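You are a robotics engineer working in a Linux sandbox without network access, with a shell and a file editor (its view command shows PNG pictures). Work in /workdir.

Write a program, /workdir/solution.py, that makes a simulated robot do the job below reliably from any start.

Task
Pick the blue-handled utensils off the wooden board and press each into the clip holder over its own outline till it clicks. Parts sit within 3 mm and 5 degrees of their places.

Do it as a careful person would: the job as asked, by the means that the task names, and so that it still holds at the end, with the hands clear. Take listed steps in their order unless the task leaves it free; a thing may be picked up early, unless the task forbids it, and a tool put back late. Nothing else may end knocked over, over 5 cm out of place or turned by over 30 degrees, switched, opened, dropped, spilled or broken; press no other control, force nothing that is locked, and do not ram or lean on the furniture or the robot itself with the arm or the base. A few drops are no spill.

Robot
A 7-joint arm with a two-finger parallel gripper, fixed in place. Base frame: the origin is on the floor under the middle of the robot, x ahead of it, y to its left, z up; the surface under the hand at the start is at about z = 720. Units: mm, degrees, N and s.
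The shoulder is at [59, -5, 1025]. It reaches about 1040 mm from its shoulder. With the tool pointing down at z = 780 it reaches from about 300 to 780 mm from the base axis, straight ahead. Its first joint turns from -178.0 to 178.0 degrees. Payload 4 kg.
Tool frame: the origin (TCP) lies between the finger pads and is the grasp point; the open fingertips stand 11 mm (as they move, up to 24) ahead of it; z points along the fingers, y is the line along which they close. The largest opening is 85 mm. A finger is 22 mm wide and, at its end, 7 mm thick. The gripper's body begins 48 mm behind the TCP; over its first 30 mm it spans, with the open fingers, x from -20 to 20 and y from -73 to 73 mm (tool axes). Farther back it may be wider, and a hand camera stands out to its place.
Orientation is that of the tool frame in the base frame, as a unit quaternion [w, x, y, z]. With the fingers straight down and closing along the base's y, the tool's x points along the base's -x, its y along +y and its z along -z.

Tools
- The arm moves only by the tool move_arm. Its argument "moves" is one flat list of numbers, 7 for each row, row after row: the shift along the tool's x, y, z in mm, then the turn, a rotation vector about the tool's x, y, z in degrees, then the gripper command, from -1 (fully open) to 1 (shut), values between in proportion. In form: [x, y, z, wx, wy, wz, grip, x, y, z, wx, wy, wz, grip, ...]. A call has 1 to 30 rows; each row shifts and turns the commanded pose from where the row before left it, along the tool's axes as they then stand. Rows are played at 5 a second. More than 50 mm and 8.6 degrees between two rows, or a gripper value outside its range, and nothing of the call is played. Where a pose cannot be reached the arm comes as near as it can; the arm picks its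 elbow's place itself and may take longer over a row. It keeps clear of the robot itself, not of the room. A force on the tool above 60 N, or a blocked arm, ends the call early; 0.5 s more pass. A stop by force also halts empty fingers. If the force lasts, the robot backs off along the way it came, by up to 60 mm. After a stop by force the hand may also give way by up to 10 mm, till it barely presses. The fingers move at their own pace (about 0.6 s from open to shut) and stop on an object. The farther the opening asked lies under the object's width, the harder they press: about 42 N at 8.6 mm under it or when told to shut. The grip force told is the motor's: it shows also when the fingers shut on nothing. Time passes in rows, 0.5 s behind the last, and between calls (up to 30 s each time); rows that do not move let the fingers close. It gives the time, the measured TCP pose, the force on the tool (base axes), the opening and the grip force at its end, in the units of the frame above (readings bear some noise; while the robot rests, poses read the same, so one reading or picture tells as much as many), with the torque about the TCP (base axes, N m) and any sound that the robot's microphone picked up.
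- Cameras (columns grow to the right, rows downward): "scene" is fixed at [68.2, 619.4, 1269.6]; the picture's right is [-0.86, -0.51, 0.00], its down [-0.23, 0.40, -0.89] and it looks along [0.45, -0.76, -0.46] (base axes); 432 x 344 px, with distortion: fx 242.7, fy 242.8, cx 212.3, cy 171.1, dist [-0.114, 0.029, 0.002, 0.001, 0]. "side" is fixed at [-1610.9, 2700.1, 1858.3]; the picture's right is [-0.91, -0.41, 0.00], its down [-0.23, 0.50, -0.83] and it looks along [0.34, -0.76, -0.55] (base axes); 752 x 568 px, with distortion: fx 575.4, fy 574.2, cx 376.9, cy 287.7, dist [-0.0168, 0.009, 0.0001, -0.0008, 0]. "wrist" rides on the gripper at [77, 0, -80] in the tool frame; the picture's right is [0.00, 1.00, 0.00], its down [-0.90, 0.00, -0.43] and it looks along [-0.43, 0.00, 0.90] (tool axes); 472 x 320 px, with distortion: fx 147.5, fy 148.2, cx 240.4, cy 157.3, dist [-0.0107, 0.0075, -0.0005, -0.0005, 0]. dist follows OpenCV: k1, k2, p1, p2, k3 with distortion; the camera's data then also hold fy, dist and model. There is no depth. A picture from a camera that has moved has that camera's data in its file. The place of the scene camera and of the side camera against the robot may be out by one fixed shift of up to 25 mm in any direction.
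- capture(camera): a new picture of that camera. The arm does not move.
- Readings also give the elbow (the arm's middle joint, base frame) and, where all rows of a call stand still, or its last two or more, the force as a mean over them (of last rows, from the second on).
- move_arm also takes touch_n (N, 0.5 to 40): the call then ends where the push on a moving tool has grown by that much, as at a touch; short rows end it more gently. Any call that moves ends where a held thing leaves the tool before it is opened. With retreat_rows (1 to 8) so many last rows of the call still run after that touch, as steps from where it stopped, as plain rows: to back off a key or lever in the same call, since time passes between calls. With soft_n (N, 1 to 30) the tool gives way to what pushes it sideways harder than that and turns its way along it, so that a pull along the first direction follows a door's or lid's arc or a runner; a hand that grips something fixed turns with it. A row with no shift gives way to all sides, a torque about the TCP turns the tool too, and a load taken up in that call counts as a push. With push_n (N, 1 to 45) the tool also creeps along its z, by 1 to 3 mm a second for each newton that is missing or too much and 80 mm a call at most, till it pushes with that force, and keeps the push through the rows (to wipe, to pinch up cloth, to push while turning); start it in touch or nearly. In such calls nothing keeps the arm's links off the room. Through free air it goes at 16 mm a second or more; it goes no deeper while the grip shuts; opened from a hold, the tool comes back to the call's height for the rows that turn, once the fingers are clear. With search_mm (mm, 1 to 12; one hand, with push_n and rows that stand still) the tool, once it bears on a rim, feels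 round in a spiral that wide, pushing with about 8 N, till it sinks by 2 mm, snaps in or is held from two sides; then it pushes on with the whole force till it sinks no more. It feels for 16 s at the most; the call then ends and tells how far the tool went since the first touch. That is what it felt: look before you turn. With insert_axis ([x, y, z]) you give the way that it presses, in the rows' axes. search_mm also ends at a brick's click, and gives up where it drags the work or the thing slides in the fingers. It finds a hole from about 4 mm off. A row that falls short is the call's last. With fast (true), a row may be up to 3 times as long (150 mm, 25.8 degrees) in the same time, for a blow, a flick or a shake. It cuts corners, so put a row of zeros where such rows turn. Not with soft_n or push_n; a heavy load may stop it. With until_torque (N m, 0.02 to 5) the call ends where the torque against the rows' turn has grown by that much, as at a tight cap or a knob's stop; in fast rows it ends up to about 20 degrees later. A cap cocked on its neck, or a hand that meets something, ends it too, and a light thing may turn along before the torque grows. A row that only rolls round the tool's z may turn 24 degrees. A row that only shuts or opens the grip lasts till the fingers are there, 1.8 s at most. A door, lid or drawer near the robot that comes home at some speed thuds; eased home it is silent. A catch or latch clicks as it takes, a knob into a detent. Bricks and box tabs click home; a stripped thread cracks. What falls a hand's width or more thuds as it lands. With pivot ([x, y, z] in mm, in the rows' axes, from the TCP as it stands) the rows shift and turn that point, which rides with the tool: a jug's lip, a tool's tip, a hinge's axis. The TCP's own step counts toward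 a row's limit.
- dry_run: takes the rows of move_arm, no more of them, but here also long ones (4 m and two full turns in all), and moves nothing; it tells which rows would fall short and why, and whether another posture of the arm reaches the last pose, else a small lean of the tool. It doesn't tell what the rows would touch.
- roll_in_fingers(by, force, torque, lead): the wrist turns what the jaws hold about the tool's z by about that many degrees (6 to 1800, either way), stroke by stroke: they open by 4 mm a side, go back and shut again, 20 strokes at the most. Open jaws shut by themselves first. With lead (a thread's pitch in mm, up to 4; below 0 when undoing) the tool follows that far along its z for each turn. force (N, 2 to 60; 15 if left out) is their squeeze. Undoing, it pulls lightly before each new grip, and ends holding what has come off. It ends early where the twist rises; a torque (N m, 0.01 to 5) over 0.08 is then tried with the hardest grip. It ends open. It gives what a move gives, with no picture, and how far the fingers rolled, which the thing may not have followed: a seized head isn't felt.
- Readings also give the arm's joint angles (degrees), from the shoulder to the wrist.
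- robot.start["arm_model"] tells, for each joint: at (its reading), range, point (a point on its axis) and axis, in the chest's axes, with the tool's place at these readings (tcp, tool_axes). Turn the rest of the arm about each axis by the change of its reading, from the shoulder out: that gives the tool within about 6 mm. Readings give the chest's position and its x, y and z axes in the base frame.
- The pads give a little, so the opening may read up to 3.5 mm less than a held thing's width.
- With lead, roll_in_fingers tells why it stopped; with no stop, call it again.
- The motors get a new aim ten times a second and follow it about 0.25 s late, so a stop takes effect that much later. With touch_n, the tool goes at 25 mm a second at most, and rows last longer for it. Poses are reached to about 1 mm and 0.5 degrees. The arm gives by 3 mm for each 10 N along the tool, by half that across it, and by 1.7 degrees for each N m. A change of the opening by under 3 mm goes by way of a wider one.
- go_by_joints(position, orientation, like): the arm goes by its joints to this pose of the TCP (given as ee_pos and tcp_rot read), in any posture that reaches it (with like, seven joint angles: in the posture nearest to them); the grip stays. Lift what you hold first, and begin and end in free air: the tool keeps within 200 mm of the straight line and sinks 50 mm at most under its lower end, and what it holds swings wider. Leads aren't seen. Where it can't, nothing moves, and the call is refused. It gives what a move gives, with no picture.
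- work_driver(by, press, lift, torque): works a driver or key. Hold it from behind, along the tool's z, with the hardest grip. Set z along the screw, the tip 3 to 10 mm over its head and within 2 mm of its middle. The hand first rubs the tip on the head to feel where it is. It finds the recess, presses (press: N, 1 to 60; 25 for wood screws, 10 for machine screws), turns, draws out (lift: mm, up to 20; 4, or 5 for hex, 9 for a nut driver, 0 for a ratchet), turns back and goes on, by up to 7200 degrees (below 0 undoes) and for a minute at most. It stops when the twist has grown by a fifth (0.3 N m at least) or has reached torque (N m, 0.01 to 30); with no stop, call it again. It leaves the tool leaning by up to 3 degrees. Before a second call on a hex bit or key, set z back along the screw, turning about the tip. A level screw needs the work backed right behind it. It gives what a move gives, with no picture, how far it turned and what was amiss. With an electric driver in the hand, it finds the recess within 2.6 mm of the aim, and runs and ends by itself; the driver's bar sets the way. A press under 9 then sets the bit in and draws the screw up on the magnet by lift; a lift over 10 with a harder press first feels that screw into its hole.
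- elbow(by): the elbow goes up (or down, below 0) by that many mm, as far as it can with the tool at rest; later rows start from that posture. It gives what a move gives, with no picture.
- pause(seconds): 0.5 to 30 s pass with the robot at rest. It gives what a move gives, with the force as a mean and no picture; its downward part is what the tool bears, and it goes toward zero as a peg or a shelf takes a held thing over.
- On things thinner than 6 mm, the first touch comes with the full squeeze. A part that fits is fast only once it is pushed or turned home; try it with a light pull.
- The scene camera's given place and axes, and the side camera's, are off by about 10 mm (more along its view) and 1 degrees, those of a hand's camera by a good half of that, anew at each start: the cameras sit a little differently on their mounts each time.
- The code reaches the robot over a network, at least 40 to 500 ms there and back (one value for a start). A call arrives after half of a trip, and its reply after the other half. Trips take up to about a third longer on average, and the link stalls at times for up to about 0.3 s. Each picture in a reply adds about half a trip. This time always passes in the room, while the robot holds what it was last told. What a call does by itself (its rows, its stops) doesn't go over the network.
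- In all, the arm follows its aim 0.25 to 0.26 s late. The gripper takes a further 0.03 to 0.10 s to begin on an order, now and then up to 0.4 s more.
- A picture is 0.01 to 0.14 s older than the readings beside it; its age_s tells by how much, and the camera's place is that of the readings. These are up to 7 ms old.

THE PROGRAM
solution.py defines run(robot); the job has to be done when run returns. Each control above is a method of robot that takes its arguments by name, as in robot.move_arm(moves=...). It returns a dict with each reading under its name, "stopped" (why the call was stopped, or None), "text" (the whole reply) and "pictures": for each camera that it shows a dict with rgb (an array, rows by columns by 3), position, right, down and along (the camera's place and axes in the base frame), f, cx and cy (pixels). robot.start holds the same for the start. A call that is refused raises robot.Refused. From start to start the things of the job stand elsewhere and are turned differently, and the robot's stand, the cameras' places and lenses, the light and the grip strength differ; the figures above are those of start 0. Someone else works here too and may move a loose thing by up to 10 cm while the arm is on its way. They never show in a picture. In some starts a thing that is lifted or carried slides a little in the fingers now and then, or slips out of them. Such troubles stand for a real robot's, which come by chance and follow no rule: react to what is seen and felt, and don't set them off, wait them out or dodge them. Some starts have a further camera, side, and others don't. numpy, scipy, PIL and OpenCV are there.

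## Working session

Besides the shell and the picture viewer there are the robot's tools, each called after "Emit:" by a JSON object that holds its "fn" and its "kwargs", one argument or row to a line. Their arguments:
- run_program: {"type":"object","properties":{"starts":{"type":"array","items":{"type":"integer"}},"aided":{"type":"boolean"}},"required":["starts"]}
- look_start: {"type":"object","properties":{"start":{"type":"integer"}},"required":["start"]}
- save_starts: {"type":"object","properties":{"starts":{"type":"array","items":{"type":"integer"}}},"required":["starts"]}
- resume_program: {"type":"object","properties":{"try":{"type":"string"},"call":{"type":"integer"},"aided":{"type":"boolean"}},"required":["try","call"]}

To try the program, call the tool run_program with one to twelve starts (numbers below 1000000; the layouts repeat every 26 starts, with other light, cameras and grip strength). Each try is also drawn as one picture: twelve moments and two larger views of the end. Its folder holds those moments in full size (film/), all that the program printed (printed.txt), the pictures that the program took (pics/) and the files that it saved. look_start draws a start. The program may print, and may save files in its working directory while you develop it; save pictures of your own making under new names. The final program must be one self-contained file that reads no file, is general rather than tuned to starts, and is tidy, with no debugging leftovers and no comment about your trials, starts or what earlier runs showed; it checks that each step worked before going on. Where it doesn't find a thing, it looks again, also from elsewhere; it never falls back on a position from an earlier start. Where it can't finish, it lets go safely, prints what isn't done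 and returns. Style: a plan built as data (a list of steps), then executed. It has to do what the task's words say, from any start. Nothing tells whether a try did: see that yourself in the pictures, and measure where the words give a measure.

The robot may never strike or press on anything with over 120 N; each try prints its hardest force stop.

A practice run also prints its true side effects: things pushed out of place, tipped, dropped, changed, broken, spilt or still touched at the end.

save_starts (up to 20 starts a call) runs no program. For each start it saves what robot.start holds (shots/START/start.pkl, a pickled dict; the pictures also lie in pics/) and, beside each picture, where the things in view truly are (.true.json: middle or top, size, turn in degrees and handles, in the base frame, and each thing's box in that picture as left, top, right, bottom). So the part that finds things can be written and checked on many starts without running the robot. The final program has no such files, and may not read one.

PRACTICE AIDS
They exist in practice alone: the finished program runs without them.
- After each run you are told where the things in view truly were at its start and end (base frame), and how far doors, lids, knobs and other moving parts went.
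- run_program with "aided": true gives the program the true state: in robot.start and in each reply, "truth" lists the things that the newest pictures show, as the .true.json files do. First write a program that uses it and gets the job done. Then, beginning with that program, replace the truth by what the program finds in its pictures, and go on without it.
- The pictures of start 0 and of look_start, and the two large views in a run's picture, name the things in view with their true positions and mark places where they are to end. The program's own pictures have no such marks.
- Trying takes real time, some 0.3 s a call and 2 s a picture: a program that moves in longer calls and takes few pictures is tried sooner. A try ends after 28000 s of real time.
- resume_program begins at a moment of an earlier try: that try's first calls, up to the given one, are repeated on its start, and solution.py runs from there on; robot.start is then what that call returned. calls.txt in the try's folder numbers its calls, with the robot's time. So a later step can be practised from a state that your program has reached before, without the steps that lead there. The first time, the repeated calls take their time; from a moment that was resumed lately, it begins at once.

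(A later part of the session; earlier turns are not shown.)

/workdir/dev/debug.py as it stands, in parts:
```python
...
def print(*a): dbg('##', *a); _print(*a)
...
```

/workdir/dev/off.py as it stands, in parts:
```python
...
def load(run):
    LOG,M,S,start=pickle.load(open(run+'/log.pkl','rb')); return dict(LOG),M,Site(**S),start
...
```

View /workdir/tmp/a.png

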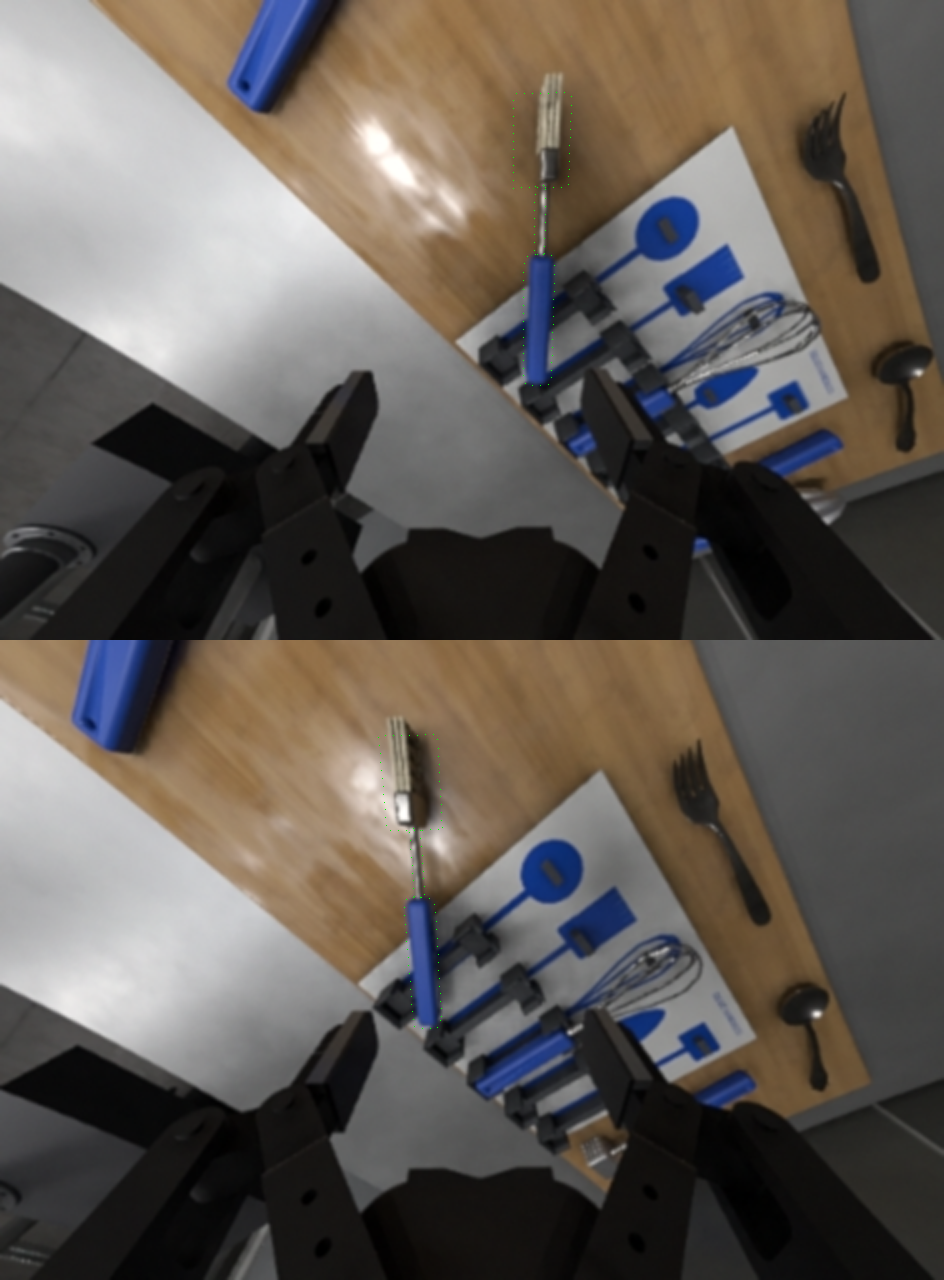

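```bash
cd /workdir; cut -c1-170 runs/013_start37/dbg.txt | grep -v "stop: None  " | head -80; echo; cut -c1-220 runs/013_start41/dbg.txt | grep -v "stop: None  " | head -50
```

```text
## find the holder: the arm stopped on its way (out of reach)
[19] holder [624.8 -55.5 738.9] 0.3 mount [ 2.4 -9.8 -0.   0.2  0.  -0.2] board (36,82,-7 h-0 p0) [174.  400.5] 9s
[36] survey {'mallet': '(51,-206,4 h-178 p1)', 'reamer': '(-56,-285,6 h3 p5)', 'whisk': '(-126,244,2 h-168 p0)', 'brush': '(47,458,0 h178 p1)', 'scoop': '(-56,381,5 h3 p3
[42] inspect whisk True (-127,244,3 h-168 p-0) 2s
   grasp [ 0.   0.  16.5 -0.  -0.   0. ] 36 0s
[51] held [ -1.2   0.  -17.2   0.   -0.2  -0. ] share 0.98 w 21.7
[54] held [ -2.2   0.  -17.3   0.    0.4   0. ] share 1.0 w 21.7
   [62] stop: None snap [566.8 -55.  781. ] F [-0.1  1.7  2.5] M [-0.03, 0.22, -0.04] w 21.7 
[62] pressed [-0.3  0.8  0.3  0.   0.6 -0.2] F [-0.7  1.8  3.2]
[65] sits whisk True 1.0
[71] inspect basting brush True (47,457,3 h178 p-1) 2s
   grasp [17.1  0.  16.2 -0.   4.   0. ] 36 0s
[80] held [-17.3   0.  -18.    0.   -2.6  -0. ] share 1.03 w 21.8
   [81] stop: stopped in row 26: the held thing left the tool; the command  [591.   60.7 840.9] F [-1.1 -1.3 -0.1] M [0.06, 0.0, 0.02] w 0.0 
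## seat the basting brush: the arm stopped on its way (stopped in row 26: the held thing left the tool; the commanded pose is now the measured one)
[100] survey {'mallet': '(52,-206,4 h-178 p1)', 'reamer': '(-56,-285,6 h3 p5)', 'brush': '(-67,155,22 h69 p-9)', 'scoop': '(-56,381,5 h3 p3)'} walls ['(36,-383,-19 h-90 p
[105] inspect basting brush True (-67,156,22 h68 p-8) 1s
   grasp [-0.  -0.  16.5 -0.   0.   0. ] 36 0s
[114] held [ -1.3   0.  -17.6   0.    9.8   0. ] share 1.06 w 22.0
[116] held [ -1.5   0.  -18.    0.    8.8   0. ] share 0.97 w 22.0
[132] held [ -1.6   0.  -17.9   0.    9.6   0. ] share 0.94 w 22.0
[148] held [ -1.    0.  -17.3   0.   15.1   0. ] share 0.89 w 22.0
[161] held [ -1.3   0.  -17.1   0.   16.3   0. ] share 0.87 w 22.0
## seat the basting brush: it did not click
   [175] stop: stopped in row 9: the force on the tool changed by as much a  [561.3 165.7 759.1] F [-0.5  0.1 -0.4] M [0.01, 0.06, 0.01] w 22.0 
[178] set down (-78,221,64 h0 p19) 0s
[195] survey {'mallet': '(52,-206,4 h-178 p1)', 'reamer': '(-56,-285,6 h2 p5)', 'brush': '(-59,221,2 h0 p-0)', 'scoop': '(-56,381,4 h3 p3)'} walls ['(35,-384,-19 h-90 p0)
[200] inspect basting brush True (-58,221,2 h0 p-0) 2s
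   grasp [ 0.   0.  16.5 -0.   0.  -0. ] 36 0s
## seat the basting brush: it has been moved
[224] survey {'mallet': '(51,-206,4 h-178 p1)', 'reamer': '(-56,-285,6 h3 p5)', 'brush': '(-37,290,2 h2 p-1)', 'scoop': '(-56,381,4 h3 p3)'} walls ['(35,-383,-19 h-90 p0)
[229] inspect basting brush True (-36,290,3 h2 p-0) 1s
   grasp [ 0.   0.  16.5 -0.   0.  -0. ] 36 0s
[237] held [ -1.4   0.  -19.8   0.    0.1   0. ] share 1.03 w 21.9
[239] held [ -1.4   0.  -19.8   0.    0.3   0. ] share 1.06 w 21.9
[254] held [ -1.1   0.  -19.5   0.    1.3   0. ] share 1.11 w 21.9
[269] held [ -0.9   0.  -19.1   0.    2.3   0. ] share 1.05 w 21.9
[283] held [ -0.8   0.  -18.9   0.    3.3   0. ] share 0.99 w 21.9
## seat the basting brush: it did not click
   [298] stop: stopped in row 10: the force on the tool changed by as much   [566.7 165.5 761. ] F [-0.6 -0.8  0.3] M [-0.02, 0.09, 0.01] w 21.9 
[301] set down (-62,220,70 h-0 p6) 0s
[318] survey {'mallet': '(51,-206,4 h-178 p1)', 'reamer': '(-56,-285,6 h3 p5)', 'brush': '(-56,221,2 h-0 p-0)', 'scoop': '(-56,381,4 h3 p3)'} walls ['(34,-383,-19 h-90 p0
[323] inspect portion scoop True (-56,381,5 h3 p3) 2s
   grasp [ 0.   0.  16.5 -0.   0.   0. ] 36 0s
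[330] held [ -2.8   0.  -16.5   0.   -3.7  -0. ] share 0.94 w 22.1
[332] held [ -2.1   0.  -16.6   0.   -3.5  -0. ] share 0.95 w 22.1
   [336] stop: stopped in row 7: the force on the tool changed by as much a  [568.9  64.3 789.4] F [0.1 0.4 0.1] M [0.01, -0.02, -0.02] w 22.1 
[338] held [ -2.1   0.  -16.6   0.   -3.5  -0. ] share 0.88 w 22.1
   [341] stop: stopped in row 6: the force on the tool changed by as much a  [568.   64.5 787.9] F [ 0.2  0.3 -0.8] M [0.03, 0.01, 0.01] w 22.1 
[343] held [ -2.3   0.  -16.7   0.   -3.6  -0. ] share 0.94 w 22.1
   [352] stop: None snap [564.5  64.6 779.2] F [-3.4 -0.6  7.7] M [0.14, 0.29, 0.01] w 22.1 
[352] pressed [-3.3 -0.6 -0.7 -0.1  0.6 -0. ] F [-3.4 -0.8  8.2]
[355] sits portion scoop True 1.0
[360] inspect lemon reamer True (-56,-284,7 h3 p5) 2s
   grasp [ 0.   0.  16.5 -0.   0.  -0. ] 36 0s
[368] held [ -1.6   0.  -18.    0.   -6.1  -0. ] share 0.98 w 22.2
[370] held [ -2.4   0.  -18.5   0.   -5.   -0. ] share 0.84 w 22.2
   [374] stop: stopped in row 7: the force on the tool changed by as much a  [ 568.9 -116.1  789.3] F [-0.8  0.   0.3] M [-0.01, 0.01, -0.01] w 22.2 
[376] held [ -2.6   0.  -19.1   0.   -5.4  -0. ] share 0.92 w 22.2
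   [389] stop: None snap [ 566.1 -115.7  780.4] F [-2.   2.3 15.9] M [-0.03, 0.3, 0.07] w 22.2 
[389] pressed [-3.2  0.6 -1.9  0.  -0.6 -0. ] F [-2.9  2.  17.9]
[392] sits lemon reamer True 1.0
[397] inspect meat mallet True (50,-206,5 h-178 p2) 1s
   grasp [ 0.   0.  16.5 -0.  -0.   0. ] 36 0s
[406] held [ -0.7   0.  -16.7   0.   -0.6  -0. ] share 0.98 w 22.3
   [407] stop: stopped in row 9: the held thing left the tool; the commande  [ 620.4 -200.7  838.6] F [ 0.3 -0.5 -0.4] M [-0.01, 0.0, 0.0] w 0.1 
## seat the meat mallet: the arm stopped on its way (stopped in row 9: the held thing left the tool; the commanded pose is now the measured one)
[426] survey {'mallet': '(30,-181,4 h-180 p1)', 'brush': '(-56,221,2 h-0 p-0)'} walls ['(35,-383,-19 h-90 p0)', '(38,682,-19 h90 p0)'] board (36,88,-7 h-0 p0) [174. 408.]
[432] inspect meat mallet True (28,-181,4 h-180 p2) 2s
   grasp [ 0.  -0.  16.5 -0.  -0.  -0. ] 36 0s
[440] held [ -0.1   0.  -15.7   0.   -1.6  -0. ] share 0.97 w 22.0
   [441] stop: stopped in row 7: the held thing left the tool; the commande  [ 624.7 -201.9  837. ] F [ 0.  -0.1  0.4] M [0.02, 0.02, 0.01] w 0.1 
## seat the meat mallet: the arm stopped on its way (stopped in row 7: the held thing left the tool; the commanded pose is now the measured one)
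[460] survey {'mallet': '(42,-181,4 h180 p1)', 'brush': '(-56,221,2 h-0 p-0)'} walls ['(36,-383,-19 h-90 p0)', '(38,674,-19 h90 p0)'] board (37,88,-7 h-0 p0) [174. 408.] 
[466] inspect meat mallet True (40,-181,5 h180 p2) 2s
   grasp [-16.   0.  16.  -0.   0.  -0.] 36 0s
[473] held [ 15.4   0.  -15.5   0.   -1.7  -0. ] share 0.99 w 22.2
[476] held [ 14.6   0.  -16.7   0.    3.6   0. ] share 0.9 w 22.2
   [483] stop: None snap [ 548.8 -175.7  779.7] F [-0.9  2.   3.4] M [0.08, 0.29, 0.03] w 22.2 
[483] pressed [-1.   1.3  0.5  0.2  0.2  0.2] F [-1.5  1.3  3.9]

[15] holder [ 675.  -105.3  739.6] -0.0 mount [ 3.6 -4.1  0.6  0.1  0.2  0.2] board (37,87,-7 h-0 p0) [173.2 405. ] 14s
[32] survey {'mallet': '(52,-206,3 h-178 p1)', 'reamer': '(-69,-339,-6 h-2 p4)', 'whisk': '(66,310,5 h-177 p4)', 'brush': '(31,467,1 h-179 p-1)', 'scoop': '(-57,381,5 h3 p4)'} walls ['(36,-383,-19 h-90 p0)'] board (36,90
[38] inspect whisk True (65,310,5 h-177 p3) 2s
   grasp [16.  -0.  17.3 -0.   0.  -0. ] 36 0s
[47] held [-14.4   0.  -18.6   0.   -0.8  -0. ] share 0.85 w 22.0
[50] held [-18.3   0.  -21.3   0.   -3.2  -0. ] share 0.8 w 22.0
   [60] stop: None snap [ 632.3 -105.1  782.3] F [-2.1  0.2  5.2] M [-0.01, 0.28, -0.03] w 22.0 
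[60] pressed [-2.4  0.2 -2.   0.   0.5  0.1] F [-1.8  0.4  4.9]
[63] sits whisk True 1.0
[69] inspect basting brush True (31,466,1 h-179 p-1) 2s
   grasp [ 1.2  1.2 16.4 -4.   4.   0. ] 36 0s
[77] held [  0.9   0.  -17.4   0.   -1.4  -0. ] share 0.93 w 22.5
[80] held [ -1.6   0.  -17.7   0.   -2.9  -0. ] share 0.99 w 22.5
   [88] stop: None snap [617.3 -45.1 781.2] F [-1.9 -0.3  6. ] M [-0.24, 0.12, -0.02] w 22.3 
[88] pressed [-0.2 -0.4 -0.5 -0.3  0.1  0.1] F [-2.   0.3  5.8]
[91] sits basting brush True 1.0
[96] inspect portion scoop True (-57,381,5 h3 p3) 1s
   grasp [ 0.   0.  16.5 -0.  -0.   0. ] 36 0s
[104] held [ -0.2   0.  -18.3   0.   -3.3  -0. ] share 0.97 w 22.1
[106] held [ -0.2   0.  -19.1   0.   -2.6  -0. ] share 0.97 w 22.1
   [116] stop: None snap [615.4  15.  780.8] F [-1.7 -1.   4.4] M [-0.04, 0.45, 0.01] w 22.1 
[116] pressed [-0.8 -0.7 -2.4 -0.   0.3  0. ] F [-0.9 -0.9  4.9]
[119] sits portion scoop True 1.0
[124] inspect lemon reamer True (-69,-338,-6 h-1 p5) 2s
## seat the lemon reamer: there is no room for the fingers at its handle
[141] survey {'mallet': '(52,-206,3 h-178 p1)', 'reamer': '(-69,-338,-5 h-1 p4)'} walls ['(36,-383,-19 h-90 p0)'] board (36,90,-7 h0 p0) [174. 408.] 9s
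[146] inspect lemon reamer True (-69,-338,-6 h-1 p5) 2s
## seat the lemon reamer: there is no room for the fingers at its handle
[163] survey {'mallet': '(52,-206,3 h-178 p1)', 'reamer': '(-69,-338,-6 h-2 p4)'} walls ['(36,-383,-19 h-90 p0)'] board (36,89,-7 h0 p0) [174.  407.2] 9s
[168] inspect lemon reamer True (-69,-338,-5 h-1 p5) 2s
## seat the lemon reamer: there is no room for the fingers at its handle
[185] survey {'mallet': '(52,-206,3 h-178 p1)', 'reamer': '(-69,-339,-6 h-1 p4)'} walls ['(36,-382,-19 h-90 p0)'] board (36,89,-7 h0 p0) [174.  407.2] 9s
[190] inspect lemon reamer True (-69,-338,-6 h-1 p5) 2s
## seat the lemon reamer: there is no room for the fingers at its handle
[207] survey {'mallet': '(52,-206,3 h-178 p1)', 'reamer': '(-69,-338,-6 h-1 p4)'} walls ['(36,-383,-19 h-90 p0)'] board (36,89,-7 h0 p0) [174.  407.2] 9s
[213] inspect meat mallet True (51,-206,3 h-178 p1) 2s
   grasp [ 1.2 -1.2 16.4  4.   4.   0. ] 36 0s
[222] held [  0.6   0.  -17.4   0.   -4.3  -0. ] share 0.92 w 22.1
[225] held [ -2.9   0.  -20.2   0.   -5.3  -0. ] share 0.85 w 22.1
   [234] stop: None snap [ 618.6 -225.1  782.9] F [0.3 1.2 2.9] M [0.2, 0.25, -0.02] w 22.1 
[234] pressed [-1.2  1.4 -1.   0.5  0.2  0.1] F [0.1 1.8 1.6]
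   [235] stop: None pop [ 618.5 -225.2  782.7] F [ 0.5 -0.4 -0.2] M [0.03, -0.04, -0.02] w 36.1 
## seat the meat mallet: it does not sit in its clip
[255] survey {'mallet': '(-60,-118,26 h0 p-1)', 'reamer': '(-69,-338,-5 h-2 p4)'} walls ['(36,-382,-19 h-90 p0)'] board (36,89,-7 h0 p0) [174.  407.2] 10s
[260] inspect meat mallet True (-60,-119,24 h-0 p-3) 2s
   grasp [ 0.   0.  16.5 -0.  -0.  -0. ] 36 0s
   [267] stop: None snap [ 617.4 -225.2  779.9] F [-0.5  3.5  1. ] M [0.04, -0.09, -0.03] w 22.0 
   [268] stop: None pop [ 616.8 -227.8  804.8] F [ 0.8 -0.6 -2.1] M [0.02, 0.08, 0.01] w 22.0 
[269] held [ -2.5   0.  -16.9   0.    1.1   0. ] share 1.03 w 22.0
[271] held [ -2.6   0.  -16.9   0.    1.4   0. ] share 1.0 w 22.0
```

View /workdir/runs/013_start37/film.png

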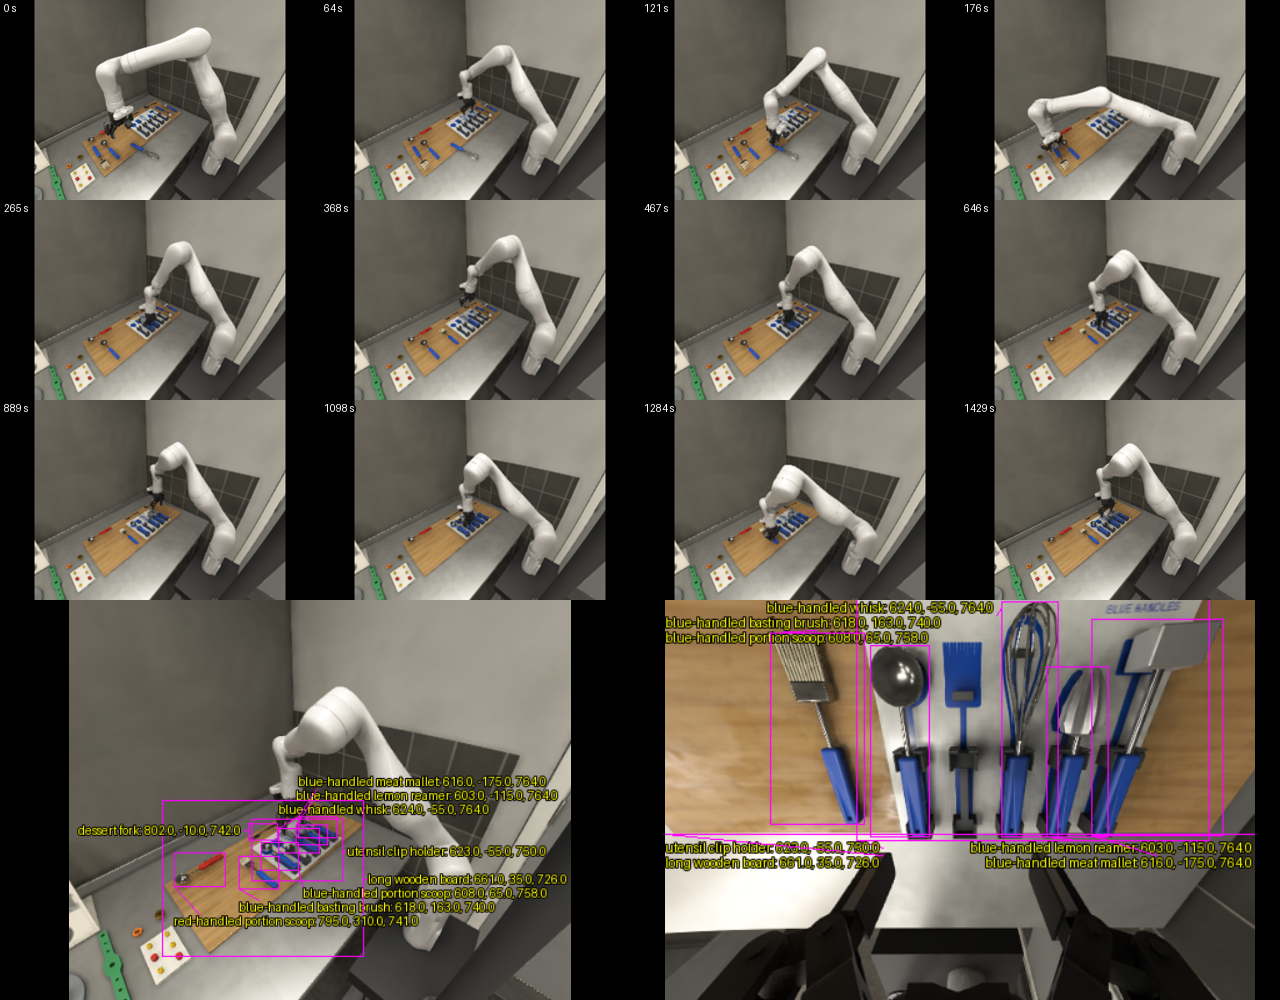

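View /workdir/runs/013_start41/film.png

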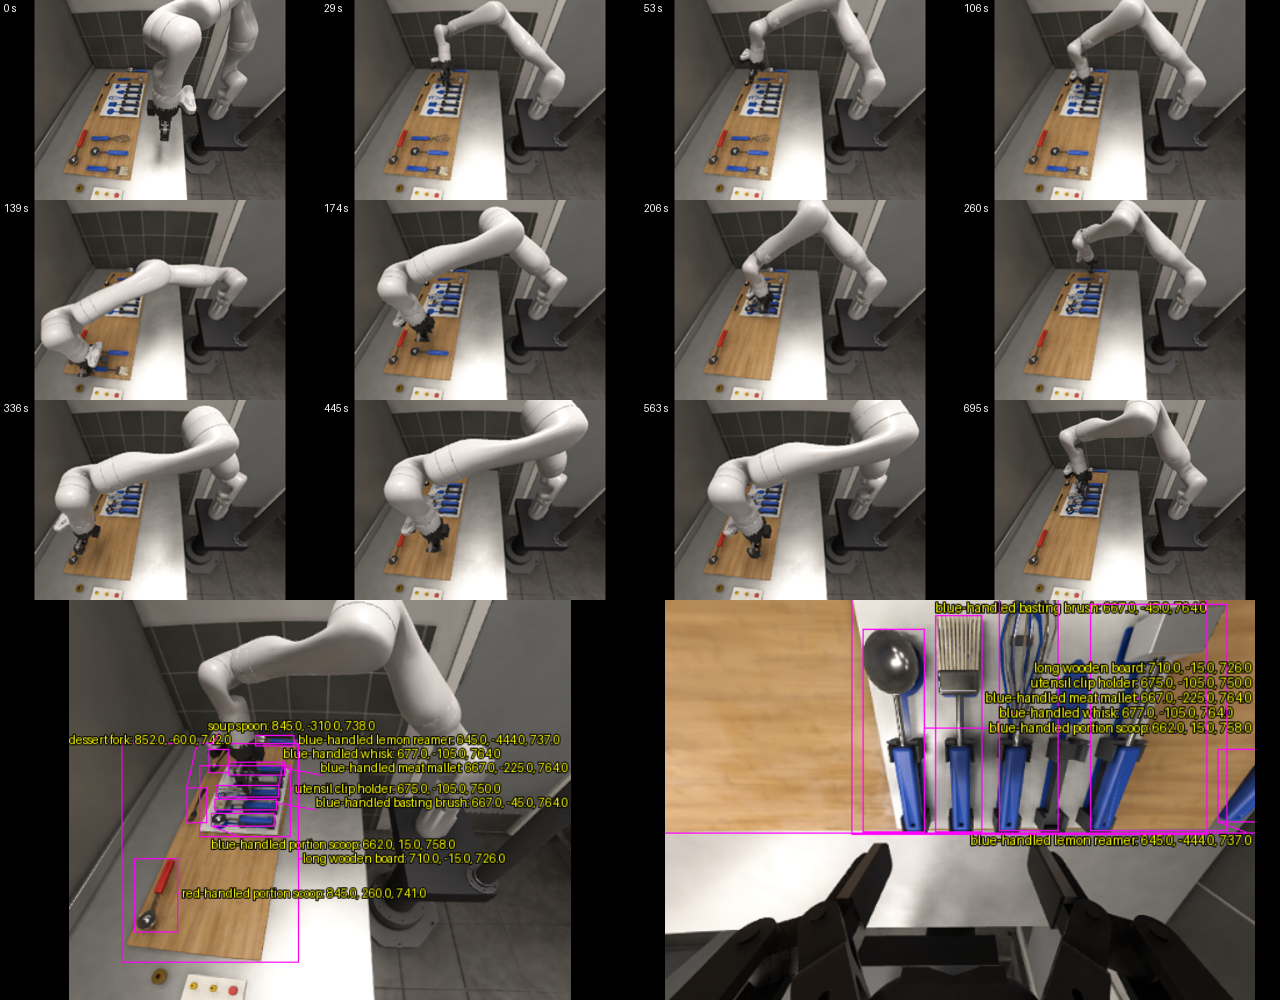

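```bash
cd /workdir; cut -c1-170 runs/013_start37/dbg.txt | sed -n '14,75p'; cat > tmp/t1.py <<'E'
exec(open('dev/off.py').read())
L,M,site,start=load('runs/013_start37')
print([n for n in L if 60<n<260])
ns=[69,71,198,200]
ns=[min(L,key=lambda m:abs(m-n)) for n in ns]
ims=[]
for n in ns+[80,237]:
    v=L[n]['pictures']['wrist']['rgb']
    ims.append(cv2.resize(np.uint8(v)[0:240,140:340,::-1],None,fx=2.4,fy=2.4,interpolation=cv2.INTER_CUBIC))
cv2.imwrite('tmp/a.png',np.vstack([np.hstack(ims[:3]),np.hstack(ims[3:])]))
E
python3 tmp/t1.py
```

```text
[80] held [-17.3   0.  -18.    0.   -2.6  -0. ] share 1.03 w 21.8
   [81] stop: stopped in row 26: the held thing left the tool; the command  [591.   60.7 840.9] F [-1.1 -1.3 -0.1] M [0.06, 0.0, 0.02] w 0.0 
## seat the basting brush: the arm stopped on its way (stopped in row 26: the held thing left the tool; the commanded pose is now the measured one)
[100] survey {'mallet': '(52,-206,4 h-178 p1)', 'reamer': '(-56,-285,6 h3 p5)', 'brush': '(-67,155,22 h69 p-9)', 'scoop': '(-56,381,5 h3 p3)'} walls ['(36,-383,-19 h-90 p
[105] inspect basting brush True (-67,156,22 h68 p-8) 1s
   grasp [-0.  -0.  16.5 -0.   0.   0. ] 36 0s
[114] held [ -1.3   0.  -17.6   0.    9.8   0. ] share 1.06 w 22.0
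[116] held [ -1.5   0.  -18.    0.    8.8   0. ] share 0.97 w 22.0
   [125] stop: None  [563.8   4.5 781.8] F [-0.4 -0.7  7.1] M [0.04, 0.11, -0.01] w 22.0 
   [126] stop: None  [563.7   4.4 781.7] F [-1.1  0.9 10.3] M [0.03, 0.09, 0.01] w 22.0 
   [127] stop: None  [563.8   4.4 781.7] F [-3.2  0.5 13.2] M [0.06, 0.12, 0.04] w 22.0 
   [128] stop: None  [563.8   4.4 781.6] F [-2.3  0.1 13.7] M [0.04, 0.12, 0.04] w 22.0 
   [129] stop: None  [563.8   4.4 781.5] F [-4.   0.  19.9] M [0.01, 0.06, 0.0] w 22.0 
   [130] stop: None  [563.9   4.4 781.5] F [-3.5  0.6 22.7] M [0.0, 0.01, 0.04] w 22.0 
[132] held [ -1.6   0.  -17.9   0.    9.6   0. ] share 0.94 w 22.0
   [141] stop: None  [564.    4.3 781.6] F [-1.8 -0.5  6.1] M [0.05, 0.24, 0.01] w 22.0 
   [142] stop: None  [564.    4.3 781.6] F [-2.1  1.   8. ] M [0.09, 0.18, 0.02] w 22.0 
   [143] stop: None  [564.    4.5 781.3] F [-1.2  0.3 12.6] M [0.08, 0.17, 0.03] w 22.0 
   [144] stop: None  [563.9   4.5 781.2] F [-2.3  1.4 15.5] M [0.06, 0.1, 0.02] w 22.0 
   [145] stop: None  [563.9   4.4 781.2] F [-3.7 -0.2 16.9] M [0.03, 0.07, 0.01] w 22.0 
   [146] stop: None  [563.8   4.4 781.1] F [-3.2  1.6 20. ] M [0.06, 0.05, 0.01] w 22.0 
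[148] held [ -1.    0.  -17.3   0.   15.1   0. ] share 0.89 w 22.0
   [155] stop: None  [561.4   4.3 781.3] F [-0.2  0.4  6.1] M [-0.02, 0.19, -0.04] w 22.0 
   [156] stop: None  [561.5   4.3 781.3] F [-3.9 -0.5  9.4] M [-0.02, 0.11, 0.0] w 22.0 
   [157] stop: None  [561.6   4.3 781.2] F [-3.7  1.7 12.5] M [0.03, 0.14, 0.01] w 22.0 
   [158] stop: None  [561.6   4.3 781.1] F [-4.5  1.1 15.8] M [0.05, 0.08, 0.0] w 22.0 
   [159] stop: None  [561.7   4.3 781. ] F [-4.4  0.4 21.2] M [0.05, 0.0, -0.02] w 22.0 
[161] held [ -1.3   0.  -17.1   0.   16.3   0. ] share 0.87 w 22.0
   [168] stop: None  [560.5   5.2 780.9] F [-0.1 -0.6  5.5] M [0.01, 0.22, 0.0] w 22.0 
   [169] stop: None  [560.5   5.2 780.9] F [-3.6 -0.9 10.6] M [0.03, 0.18, -0.03] w 22.0 
   [170] stop: None  [560.5   5.2 780.8] F [-4.1  0.8 13.4] M [0.01, 0.08, -0.07] w 22.0 
   [171] stop: None  [560.6   5.2 780.7] F [-4.6 -0.6 16.8] M [0.05, 0.05, -0.03] w 22.0 
   [172] stop: None  [560.6   5.2 780.6] F [-3.1 -0.9 19.7] M [-0.02, -0.04, -0.06] w 22.0 
   [173] stop: None  [560.7   5.2 780.5] F [-5.7 -0.2 23.6] M [0.01, -0.04, 0.0] w 22.0 
## seat the basting brush: it did not click
   [175] stop: stopped in row 9: the force on the tool changed by as much a  [561.3 165.7 759.1] F [-0.5  0.1 -0.4] M [0.01, 0.06, 0.01] w 22.0 
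[178] set down (-78,221,64 h0 p19) 0s
[195] survey {'mallet': '(52,-206,4 h-178 p1)', 'reamer': '(-56,-285,6 h2 p5)', 'brush': '(-59,221,2 h0 p-0)', 'scoop': '(-56,381,4 h3 p3)'} walls ['(35,-384,-19 h-90 p0)
[200] inspect basting brush True (-58,221,2 h0 p-0) 2s
   grasp [ 0.   0.  16.5 -0.   0.  -0. ] 36 0s
## seat the basting brush: it has been moved
[224] survey {'mallet': '(51,-206,4 h-178 p1)', 'reamer': '(-56,-285,6 h3 p5)', 'brush': '(-37,290,2 h2 p-1)', 'scoop': '(-56,381,4 h3 p3)'} walls ['(35,-383,-19 h-90 p0)
[229] inspect basting brush True (-36,290,3 h2 p-0) 1s
   grasp [ 0.   0.  16.5 -0.   0.  -0. ] 36 0s
[237] held [ -1.4   0.  -19.8   0.    0.1   0. ] share 1.03 w 21.9
[239] held [ -1.4   0.  -19.8   0.    0.3   0. ] share 1.06 w 21.9
   [245] stop: None  [565.8   3.8 788.5] F [-1.3  1.2  6.6] M [0.01, -0.06, -0.1] w 21.9 
   [247] stop: None  [565.1   4.2 783.3] F [-3.9  1.2  4.7] M [-0.01, 0.21, 0.02] w 21.9 
   [248] stop: None  [565.1   4.2 783.2] F [-3.9  1.   9.2] M [-0.04, 0.32, 0.03] w 21.9 
   [249] stop: None  [565.1   4.3 783.1] F [-3.2  1.  11.4] M [-0.07, 0.27, 0.01] w 21.9 
   [250] stop: None  [565.    4.2 783.1] F [-3.9  0.  14.9] M [-0.07, 0.21, 0.0] w 21.9 
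   [251] stop: None  [565.    4.3 783. ] F [-2.9 -0.3 17.6] M [-0.01, 0.19, 0.02] w 21.9 
   [252] stop: None  [564.9   4.2 782.9] F [-3.9  1.1 21. ] M [-0.01, 0.16, 0.03] w 21.9 
[254] held [ -1.1   0.  -19.5   0.    1.3   0. ] share 1.11 w 21.9
   [262] stop: None  [564.8   4.6 783.2] F [-0.9  0.5  5.5] M [0.0, 0.31, 0.0] w 21.9 
   [263] stop: None  [564.8   4.5 782.9] F [-3.3  0.3  8.9] M [-0.01, 0.32, -0.04] w 21.9 
   [264] stop: None  [564.7   4.5 782.9] F [-3.   0.2 10.3] M [0.01, 0.24, -0.02] w 21.9 
   [265] stop: None  [564.7   4.5 782.8] F [-4.7 -0.1 16.2] M [-0.01, 0.24, 0.01] w 21.9 
   [266] stop: None  [564.6   4.4 782.8] F [-3.9  1.6 18.7] M [0.03, 0.11, 0.01] w 21.9 
   [267] stop: None  [564.5   4.4 782.7] F [-4.3 -0.1 23.3] M [0.02, 0.15, 0.01] w 21.9 
[269] held [ -0.9   0.  -19.1   0.    2.3   0. ] share 1.05 w 21.9
   [277] stop: None  [563.4   4.9 782.9] F [-1.9  1.8  8.1] M [0.04, 0.26, 0.0] w 21.9 
[65, 69, 71, 76, 80, 86, 88, 90, 92, 94, 96, 98, 100, 103, 105, 110, 114, 116, 132, 148, 161, 181, 183, 185, 187, 189, 191, 193, 195, 198, 200, 205, 210, 212, 214, 216, 218, 220, 222, 224, 227, 229, 233, 237, 239, 254]
```

View /workdir/tmp/a.png

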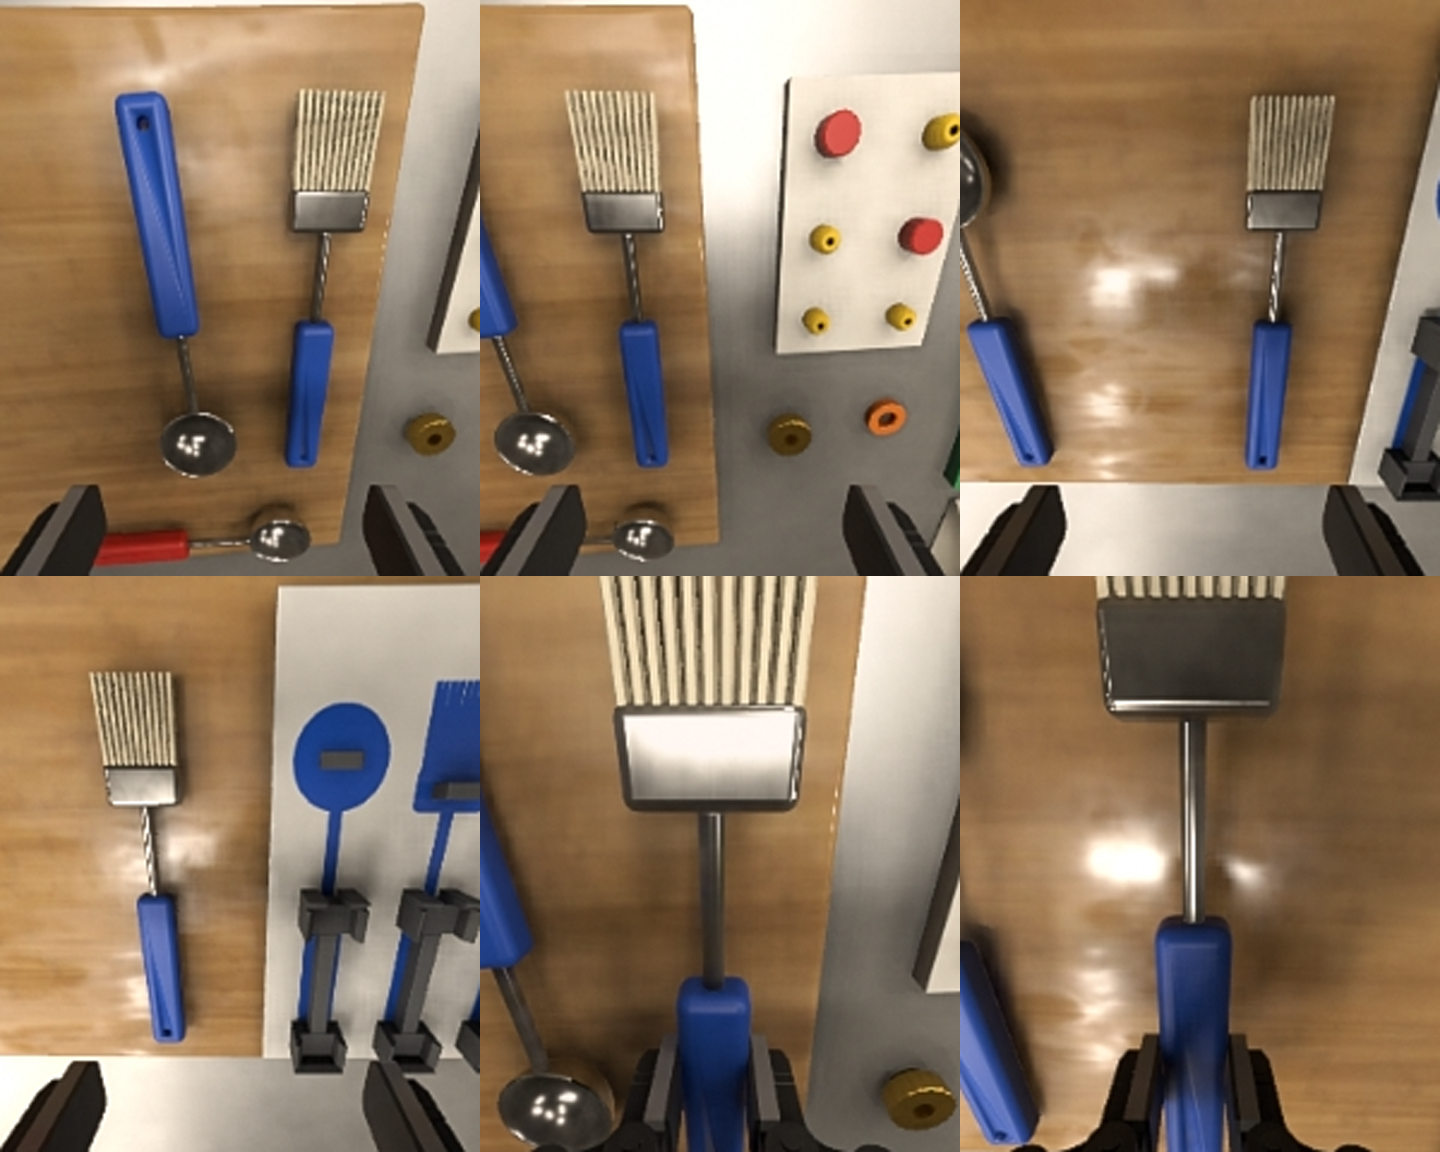

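```bash
cd /workdir; grep -h -A7 "inspect lemon" runs/012_start4/dbg.txt runs/012_start2/dbg.txt runs/013_start30/dbg.txt| cut -c1-170; grep -c "left the tool\|not between" runs/013*/dbg.txt; grep -h "held" runs/013*/dbg.txt | grep -o "w [0-9.]*$" | sort | uniq -c | tr '\n' ';'; head -20 runs/013_start37/calls.txt | cut -c1-150
```

```text
[129] inspect lemon reamer True (-7,-356,-0 h2 p8) 4s
   grasp [  0.    7.7  14.6 -28.   -0.    0. ] 29 18s
[138] held [  0.7   0.6 -20.8  27.3  -4.6  -0.2] share 0.78 w 22.8 err [1.6 1.5 3. ] [42.0, 184.0, 42.0]
   [140] stop: stopped in row 9: the force on the tool changed by as much a  [627.7 276.6 767.7] F [ 1.4 -0.8 -0.3] M [-0.02, -0.03, -0.04] w 22.8 
[143] set down (7,249,71 h-1 p-1) 1s
[148] inspect lemon reamer True (1,219,6 h1 p6) 1s
   grasp [-0.   0.  16.5 -0.   0.  -0. ] 36 0s
## seat the lemon reamer: it has been moved
[172] survey {'mallet': '(52,-206,4 h-178 p2)', 'reamer': '(2,219,6 h1 p5)'} walls ['(36,-384,-19 h-90 p0)', '(36,684,-19 h90 p0)'] board (36,88,-7 h0 p0) [174. 408.] 8s
[177] inspect lemon reamer True (1,219,6 h0 p6) 1s
   grasp [ 0.   0.  16.5 -0.   0.  -0. ] 36 0s
## seat the lemon reamer: it has been moved
[201] survey {'mallet': '(52,-206,4 h-178 p1)', 'reamer': '(2,219,6 h1 p5)'} walls ['(36,-384,-19 h-90 p0)'] board (36,88,-7 h0 p0) [174. 408.] 8s
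[206] inspect lemon reamer True (1,219,6 h0 p6) 1s
   grasp [ 0.   0.  16.5 -0.   0.  -0. ] 36 0s
## seat the lemon reamer: it has been moved
[229] survey {'mallet': '(52,-206,4 h-178 p1)', 'reamer': '(2,219,6 h1 p5)'} walls ['(36,-384,-19 h-90 p0)'] board (36,88,-7 h0 p0) [174. 408.] 9s
[234] inspect lemon reamer True (1,219,7 h0 p6) 1s
   grasp [ 0.   0.  16.5 -0.  -0.   0. ] 36 0s
## seat the lemon reamer: it has been moved
[258] survey {'mallet': '(52,-206,4 h-178 p1)', 'reamer': '(2,219,6 h1 p5)'} walls ['(36,-383,-19 h-90 p0)'] board (36,88,-7 h0 p0) [174. 408.] 9s
[264] inspect meat mallet True (51,-206,5 h-178 p2) 1s
   grasp [ 0.   0.  16.5 -0.  -0.   0. ] 36 0s
[273] held [ -1.8  -0.7 -18.4  -0.   -1.    0.3] share 1.03 w 21.9 err [ 0.4 -0.1  0.1] [44.0, 208.0, 28.0]
[276] held [ -4.5   0.6 -19.8   0.   -2.1  -0. ] share 1.0 w 21.9 err [-1.9  0.9 -0.3] [44.0, 208.0, 28.0]
--
[119] inspect lemon reamer True (6,-334,-3 h-176 p3) 5s
   grasp [33.9 -5.1 25.8 12.  -0.  -0. ] 36 27s
[128] held [-32.6   0.1 -25.4 -12.1  -7.5  -1.2] share 0.87 w 21.1 err [ 4.8 -1.4  5.5] [42.0, 184.0, 42.0]
   [131] stop: stopped in row 7: the force on the tool changed by as much a  [656.  111.4 775.9] F [ 0.2 -0.1  0.2] M [-0.03, -0.03, 0.0] w 21.1 
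[134] set down (36,207,82 h2 p-4) 1s
[139] inspect lemon reamer True (-7,222,7 h-1 p6) 1s
   grasp [-0.   0.  16.5 -0.  -0.   0. ] 36 0s
[148] held [ -2.4   1.2 -17.   -0.   -6.1   0.5] share 1.0 w 22.2 err [-3.3  1.   0.6] [42.0, 184.0, 42.0]
[150] held [ -2.1   1.4 -17.3  -0.   -5.9   0.4] share 0.9 w 22.2 err [-3.4  1.  -0.5] [42.0, 184.0, 42.0]
   [156] stop: None  [ 568.  -167.   786.8] F [-3.3  0.8  6.5] M [-0.05, -0.05, -0.06] w 22.2 
   [157] stop: None  [ 567.5 -166.6  786.2] F [-2.7  3.  11.1] M [-0.01, -0.1, -0.11] w 22.2 
   [158] stop: None snap [ 565.8 -165.2  780.1] F [-1.1  2.7  3.7] M [-0.02, -0.01, -0.05] w 22.2 
[158] pressed [-2.4  1.8 -0.5  0.1 -0.2  0.1] F [-2.   2.7  3.4]
--
[125] inspect lemon reamer True (-6,-357,-2 h2 p7) 3s
   grasp [  1.1   7.7  14.5 -28.    4.    0. ] 29 2s
[134] held [ -1.1   0.3 -19.2  27.6  -8.9   2.5] share 0.6 w 23.3
   [136] stop: stopped in row 8: the force on the tool changed by as much a  [590.8 274.7 764.3] F [ 0.7  0.2 -1.8] M [0.03, 0.02, 0.0] w 23.3 
[139] set down (-30,250,66 h-5 p-5) 0s
[144] inspect lemon reamer True (-40,221,5 h1 p6) 1s
   grasp [-0.   0.  16.5 -0.   0.  -0. ] 36 0s
[153] held [ -2.1   0.  -17.4   0.   -5.   -0. ] share 1.05 w 22.0
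[155] held [ -2.7   0.  -18.    0.   -3.6  -0. ] share 1.03 w 22.0
   [163] stop: None snap [568.6 -15.2 780.2] F [-0.2  1.6  0. ] M [0.04, 0.28, -0.04] w 22.0 
[163] pressed [-0.6  0.5 -1.3  0.2  0.5  0.3] F [-0.5  0.5  0.5]
[166] sits lemon reamer True 1.0
[171] inspect meat mallet True (50,-206,4 h-178 p1) 1s
runs/013_start26/dbg.txt:0
runs/013_start29/dbg.txt:0
runs/013_start30/dbg.txt:0
runs/013_start32/dbg.txt:12
runs/013_start33/dbg.txt:0
runs/013_start34/dbg.txt:2
runs/013_start35/dbg.txt:2
runs/013_start37/dbg.txt:6
runs/013_start38/dbg.txt:0
runs/013_start39/dbg.txt:0
runs/013_start40/dbg.txt:0
runs/013_start41/dbg.txt:0
      7 w 21.7;      8 w 21.8;     43 w 21.9;     52 w 22.0;     30 w 22.1;     18 w 22.2;      6 w 22.3;      5 w 22.4;      2 w 22.5;      1 w 22.9;      1 w 23.2;      4 w 23.3;      1 w 23.4;1 0.2 s capture
2 21.7 s go_by_joints
3 23.1 s move_arm
4 23.4 s capture
5 29.2 s move_arm
6 29.5 s capture
7 44.1 s go_by_joints
8 45.5 s move_arm
9 45.8 s capture
10 51.0 s move_arm
11 51.3 s capture
12 54.3 s move_arm
13 54.5 s capture
14 57.3 s move_arm
15 57.6 s capture
16 60.6 s move_arm
17 60.9 s capture
18 63.9 s move_arm
19 64.2 s capture
20 69.5 s move_arm
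```

```bash
cd /workdir; cat > tmp/t2.py <<'E'
import json,glob,numpy as np
for s in range(26):
    T={}
    for f in glob.glob(f'shots/{s}/pics/*.true.json')+glob.glob(f'shots/{s}/*.true.json'):
        d=json.load(open(f))
        d=d if isinstance(d,list) else d.get('things',d)
        for t in d: T[t['name']]=t
    h=T.get('utensil clip holder')
    if not h: print(s,'?'); continue
    a=np.radians(h['yaw']+90); R=np.array([[np.cos(a),np.sin(a)],[-np.sin(a),np.cos(a)]])
    o=[]
    for n,t in T.items():
        if n.startswith('blue'):
            p=R@(np.array(t['centre'][:2])-h['centre'][:2]); o.append((n.split()[-1],int(p[0]),int(p[1]),int(t['centre'][2]),int((t['yaw']-h['yaw']+180)%360-180)))
    print(s,h['centre'][:2],h['yaw'],*sorted(o))
E
python3 tmp/t2.py
```

```text
0 [625.0, -55.0] -90.0 ('brush', -5, 459, 740, 178) ('mallet', 0, -208, 744, -178) ('reamer', -16, -283, 749, 3) ('scoop', -10, 383, 741, 3) ('whisk', 221, 209, 741, -3)
1 [625.0, -205.0] -90.0 ('brush', -5, 459, 740, 178) ('mallet', 0, -208, 744, -178) ('reamer', -16, -283, 749, 3) ('scoop', -100, 213, 735, 168) ('whisk', 6, 307, 747, -177)
2 [625.0, -105.0] -90.0 ('brush', -5, 459, 740, 178) ('mallet', 0, -208, 744, -178) ('reamer', -31, -337, 737, -177) ('scoop', -10, 383, 741, 3) ('whisk', 6, 307, 747, -177)
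3 ?
4 ?
5 ?
6 [675.0, -105.0] -90.0 ('brush', -5, 459, 740, 178) ('mallet', 0, -208, 744, -178) ('reamer', -16, -283, 749, 3) ('scoop', -10, 383, 741, 3) ('whisk', -215, 237, 741, -171)
7 ?
8 [625.0, -55.0] -90.0 ('brush', -5, 459, 740, 178) ('mallet', 0, -208, 744, -178) ('reamer', -39, -335, 741, -165) ('scoop', -10, 383, 741, 3) ('whisk', 6, 307, 747, -177)
9 [575.0, -105.0] -90.0 ('brush', -80, 483, 740, 171) ('mallet', 0, -208, 744, -178) ('reamer', -16, -283, 749, 3) ('scoop', -10, 383, 741, 3) ('whisk', 6, 307, 747, -177)
10 [675.0, -5.0] -90.0 ('brush', -5, 459, 740, 178) ('mallet', 0, -208, 744, -178) ('reamer', -16, -283, 749, 3) ('scoop', -10, 383, 741, 3) ('whisk', -143, 225, 741, -167)
11 [625.0, -55.0] -90.0 ('brush', -5, 459, 740, 178) ('mallet', 0, -208, 744, -178) ('reamer', -16, -283, 749, 3) ('scoop', -10, 383, 741, 3) ('whisk', -187, 230, 741, -168)
12 [625.0, -55.0] -90.0 ('brush', -5, 459, 740, 178) ('mallet', 0, -208, 744, -178) ('reamer', -16, -283, 749, 3) ('scoop', -10, 383, 741, 3) ('whisk', -187, 256, 741, 150)
13 [403.0, -552.0] -135.0 ('brush', 77, 197, 740, -174) ('mallet', 0, -207, 744, -178) ('reamer', -41, -328, 741, -164) ('scoop', -127, 444, 735, 138) ('whisk', 4, 307, 747, -177)
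14 [675.0, -55.0] -90.0 ('brush', -95, 456, 740, -3) ('mallet', 0, -208, 744, -178) ('reamer', -16, -283, 749, 3) ('scoop', -10, 383, 741, 3) ('whisk', 6, 307, 747, -177)
15 [675.0, -105.0] -90.0 ('brush', -20, 465, 740, -179) ('mallet', 0, -208, 744, -178) ('reamer', -30, -339, 737, -1) ('scoop', -10, 383, 741, 3) ('whisk', 6, 307, 747, -177)
16 [675.0, -55.0] -90.0 ('brush', -5, 459, 740, 178) ('mallet', 0, -208, 744, -178) ('reamer', -16, -283, 749, 3) ('scoop', -10, 383, 741, 3) ('whisk', 6, 307, 747, -177)
17 [675.0, -155.0] -90.0 ('brush', -5, 459, 740, 178) ('mallet', 0, -208, 744, -178) ('reamer', -16, -283, 749, 3) ('scoop', -10, 383, 741, 3) ('whisk', 6, 307, 747, -177)
18 ?
19 [675.0, -105.0] -90.0 ('brush', -5, 459, 740, 178) ('mallet', 0, -208, 744, -178) ('reamer', -16, -283, 749, 3) ('scoop', -10, 383, 741, 3) ('whisk', 6, 307, 747, -177)
20 ?
21 ?
22 [625.0, -55.0] -90.0 ('brush', -5, 459, 740, 178) ('mallet', 0, -208, 744, -178) ('reamer', -16, -283, 749, 3) ('scoop', -10, 383, 741, 3) ('whisk', 6, 307, 747, -177)
23 [675.0, -105.0] -90.0 ('brush', -5, 459, 740, 178) ('mallet', 0, -208, 744, -178) ('reamer', -16, -283, 749, 3) ('scoop', -10, 383, 741, 3) ('whisk', 6, 307, 747, -177)
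24 [675.0, -105.0] -90.0 ('brush', -5, 459, 740, 178) ('mallet', 0, -208, 744, -178) ('reamer', -16, -283, 749, 3) ('scoop', -10, 383, 741, 3) ('whisk', 6, 307, 747, -177)
25 [675.0, -105.0] -90.0 ('brush', -5, 459, 740, 178) ('mallet', 0, -208, 744, -178) ('reamer', -16, -283, 749, 3) ('scoop', -10, 383, 741, 3) ('whisk', 6, 307, 747, -177)
```

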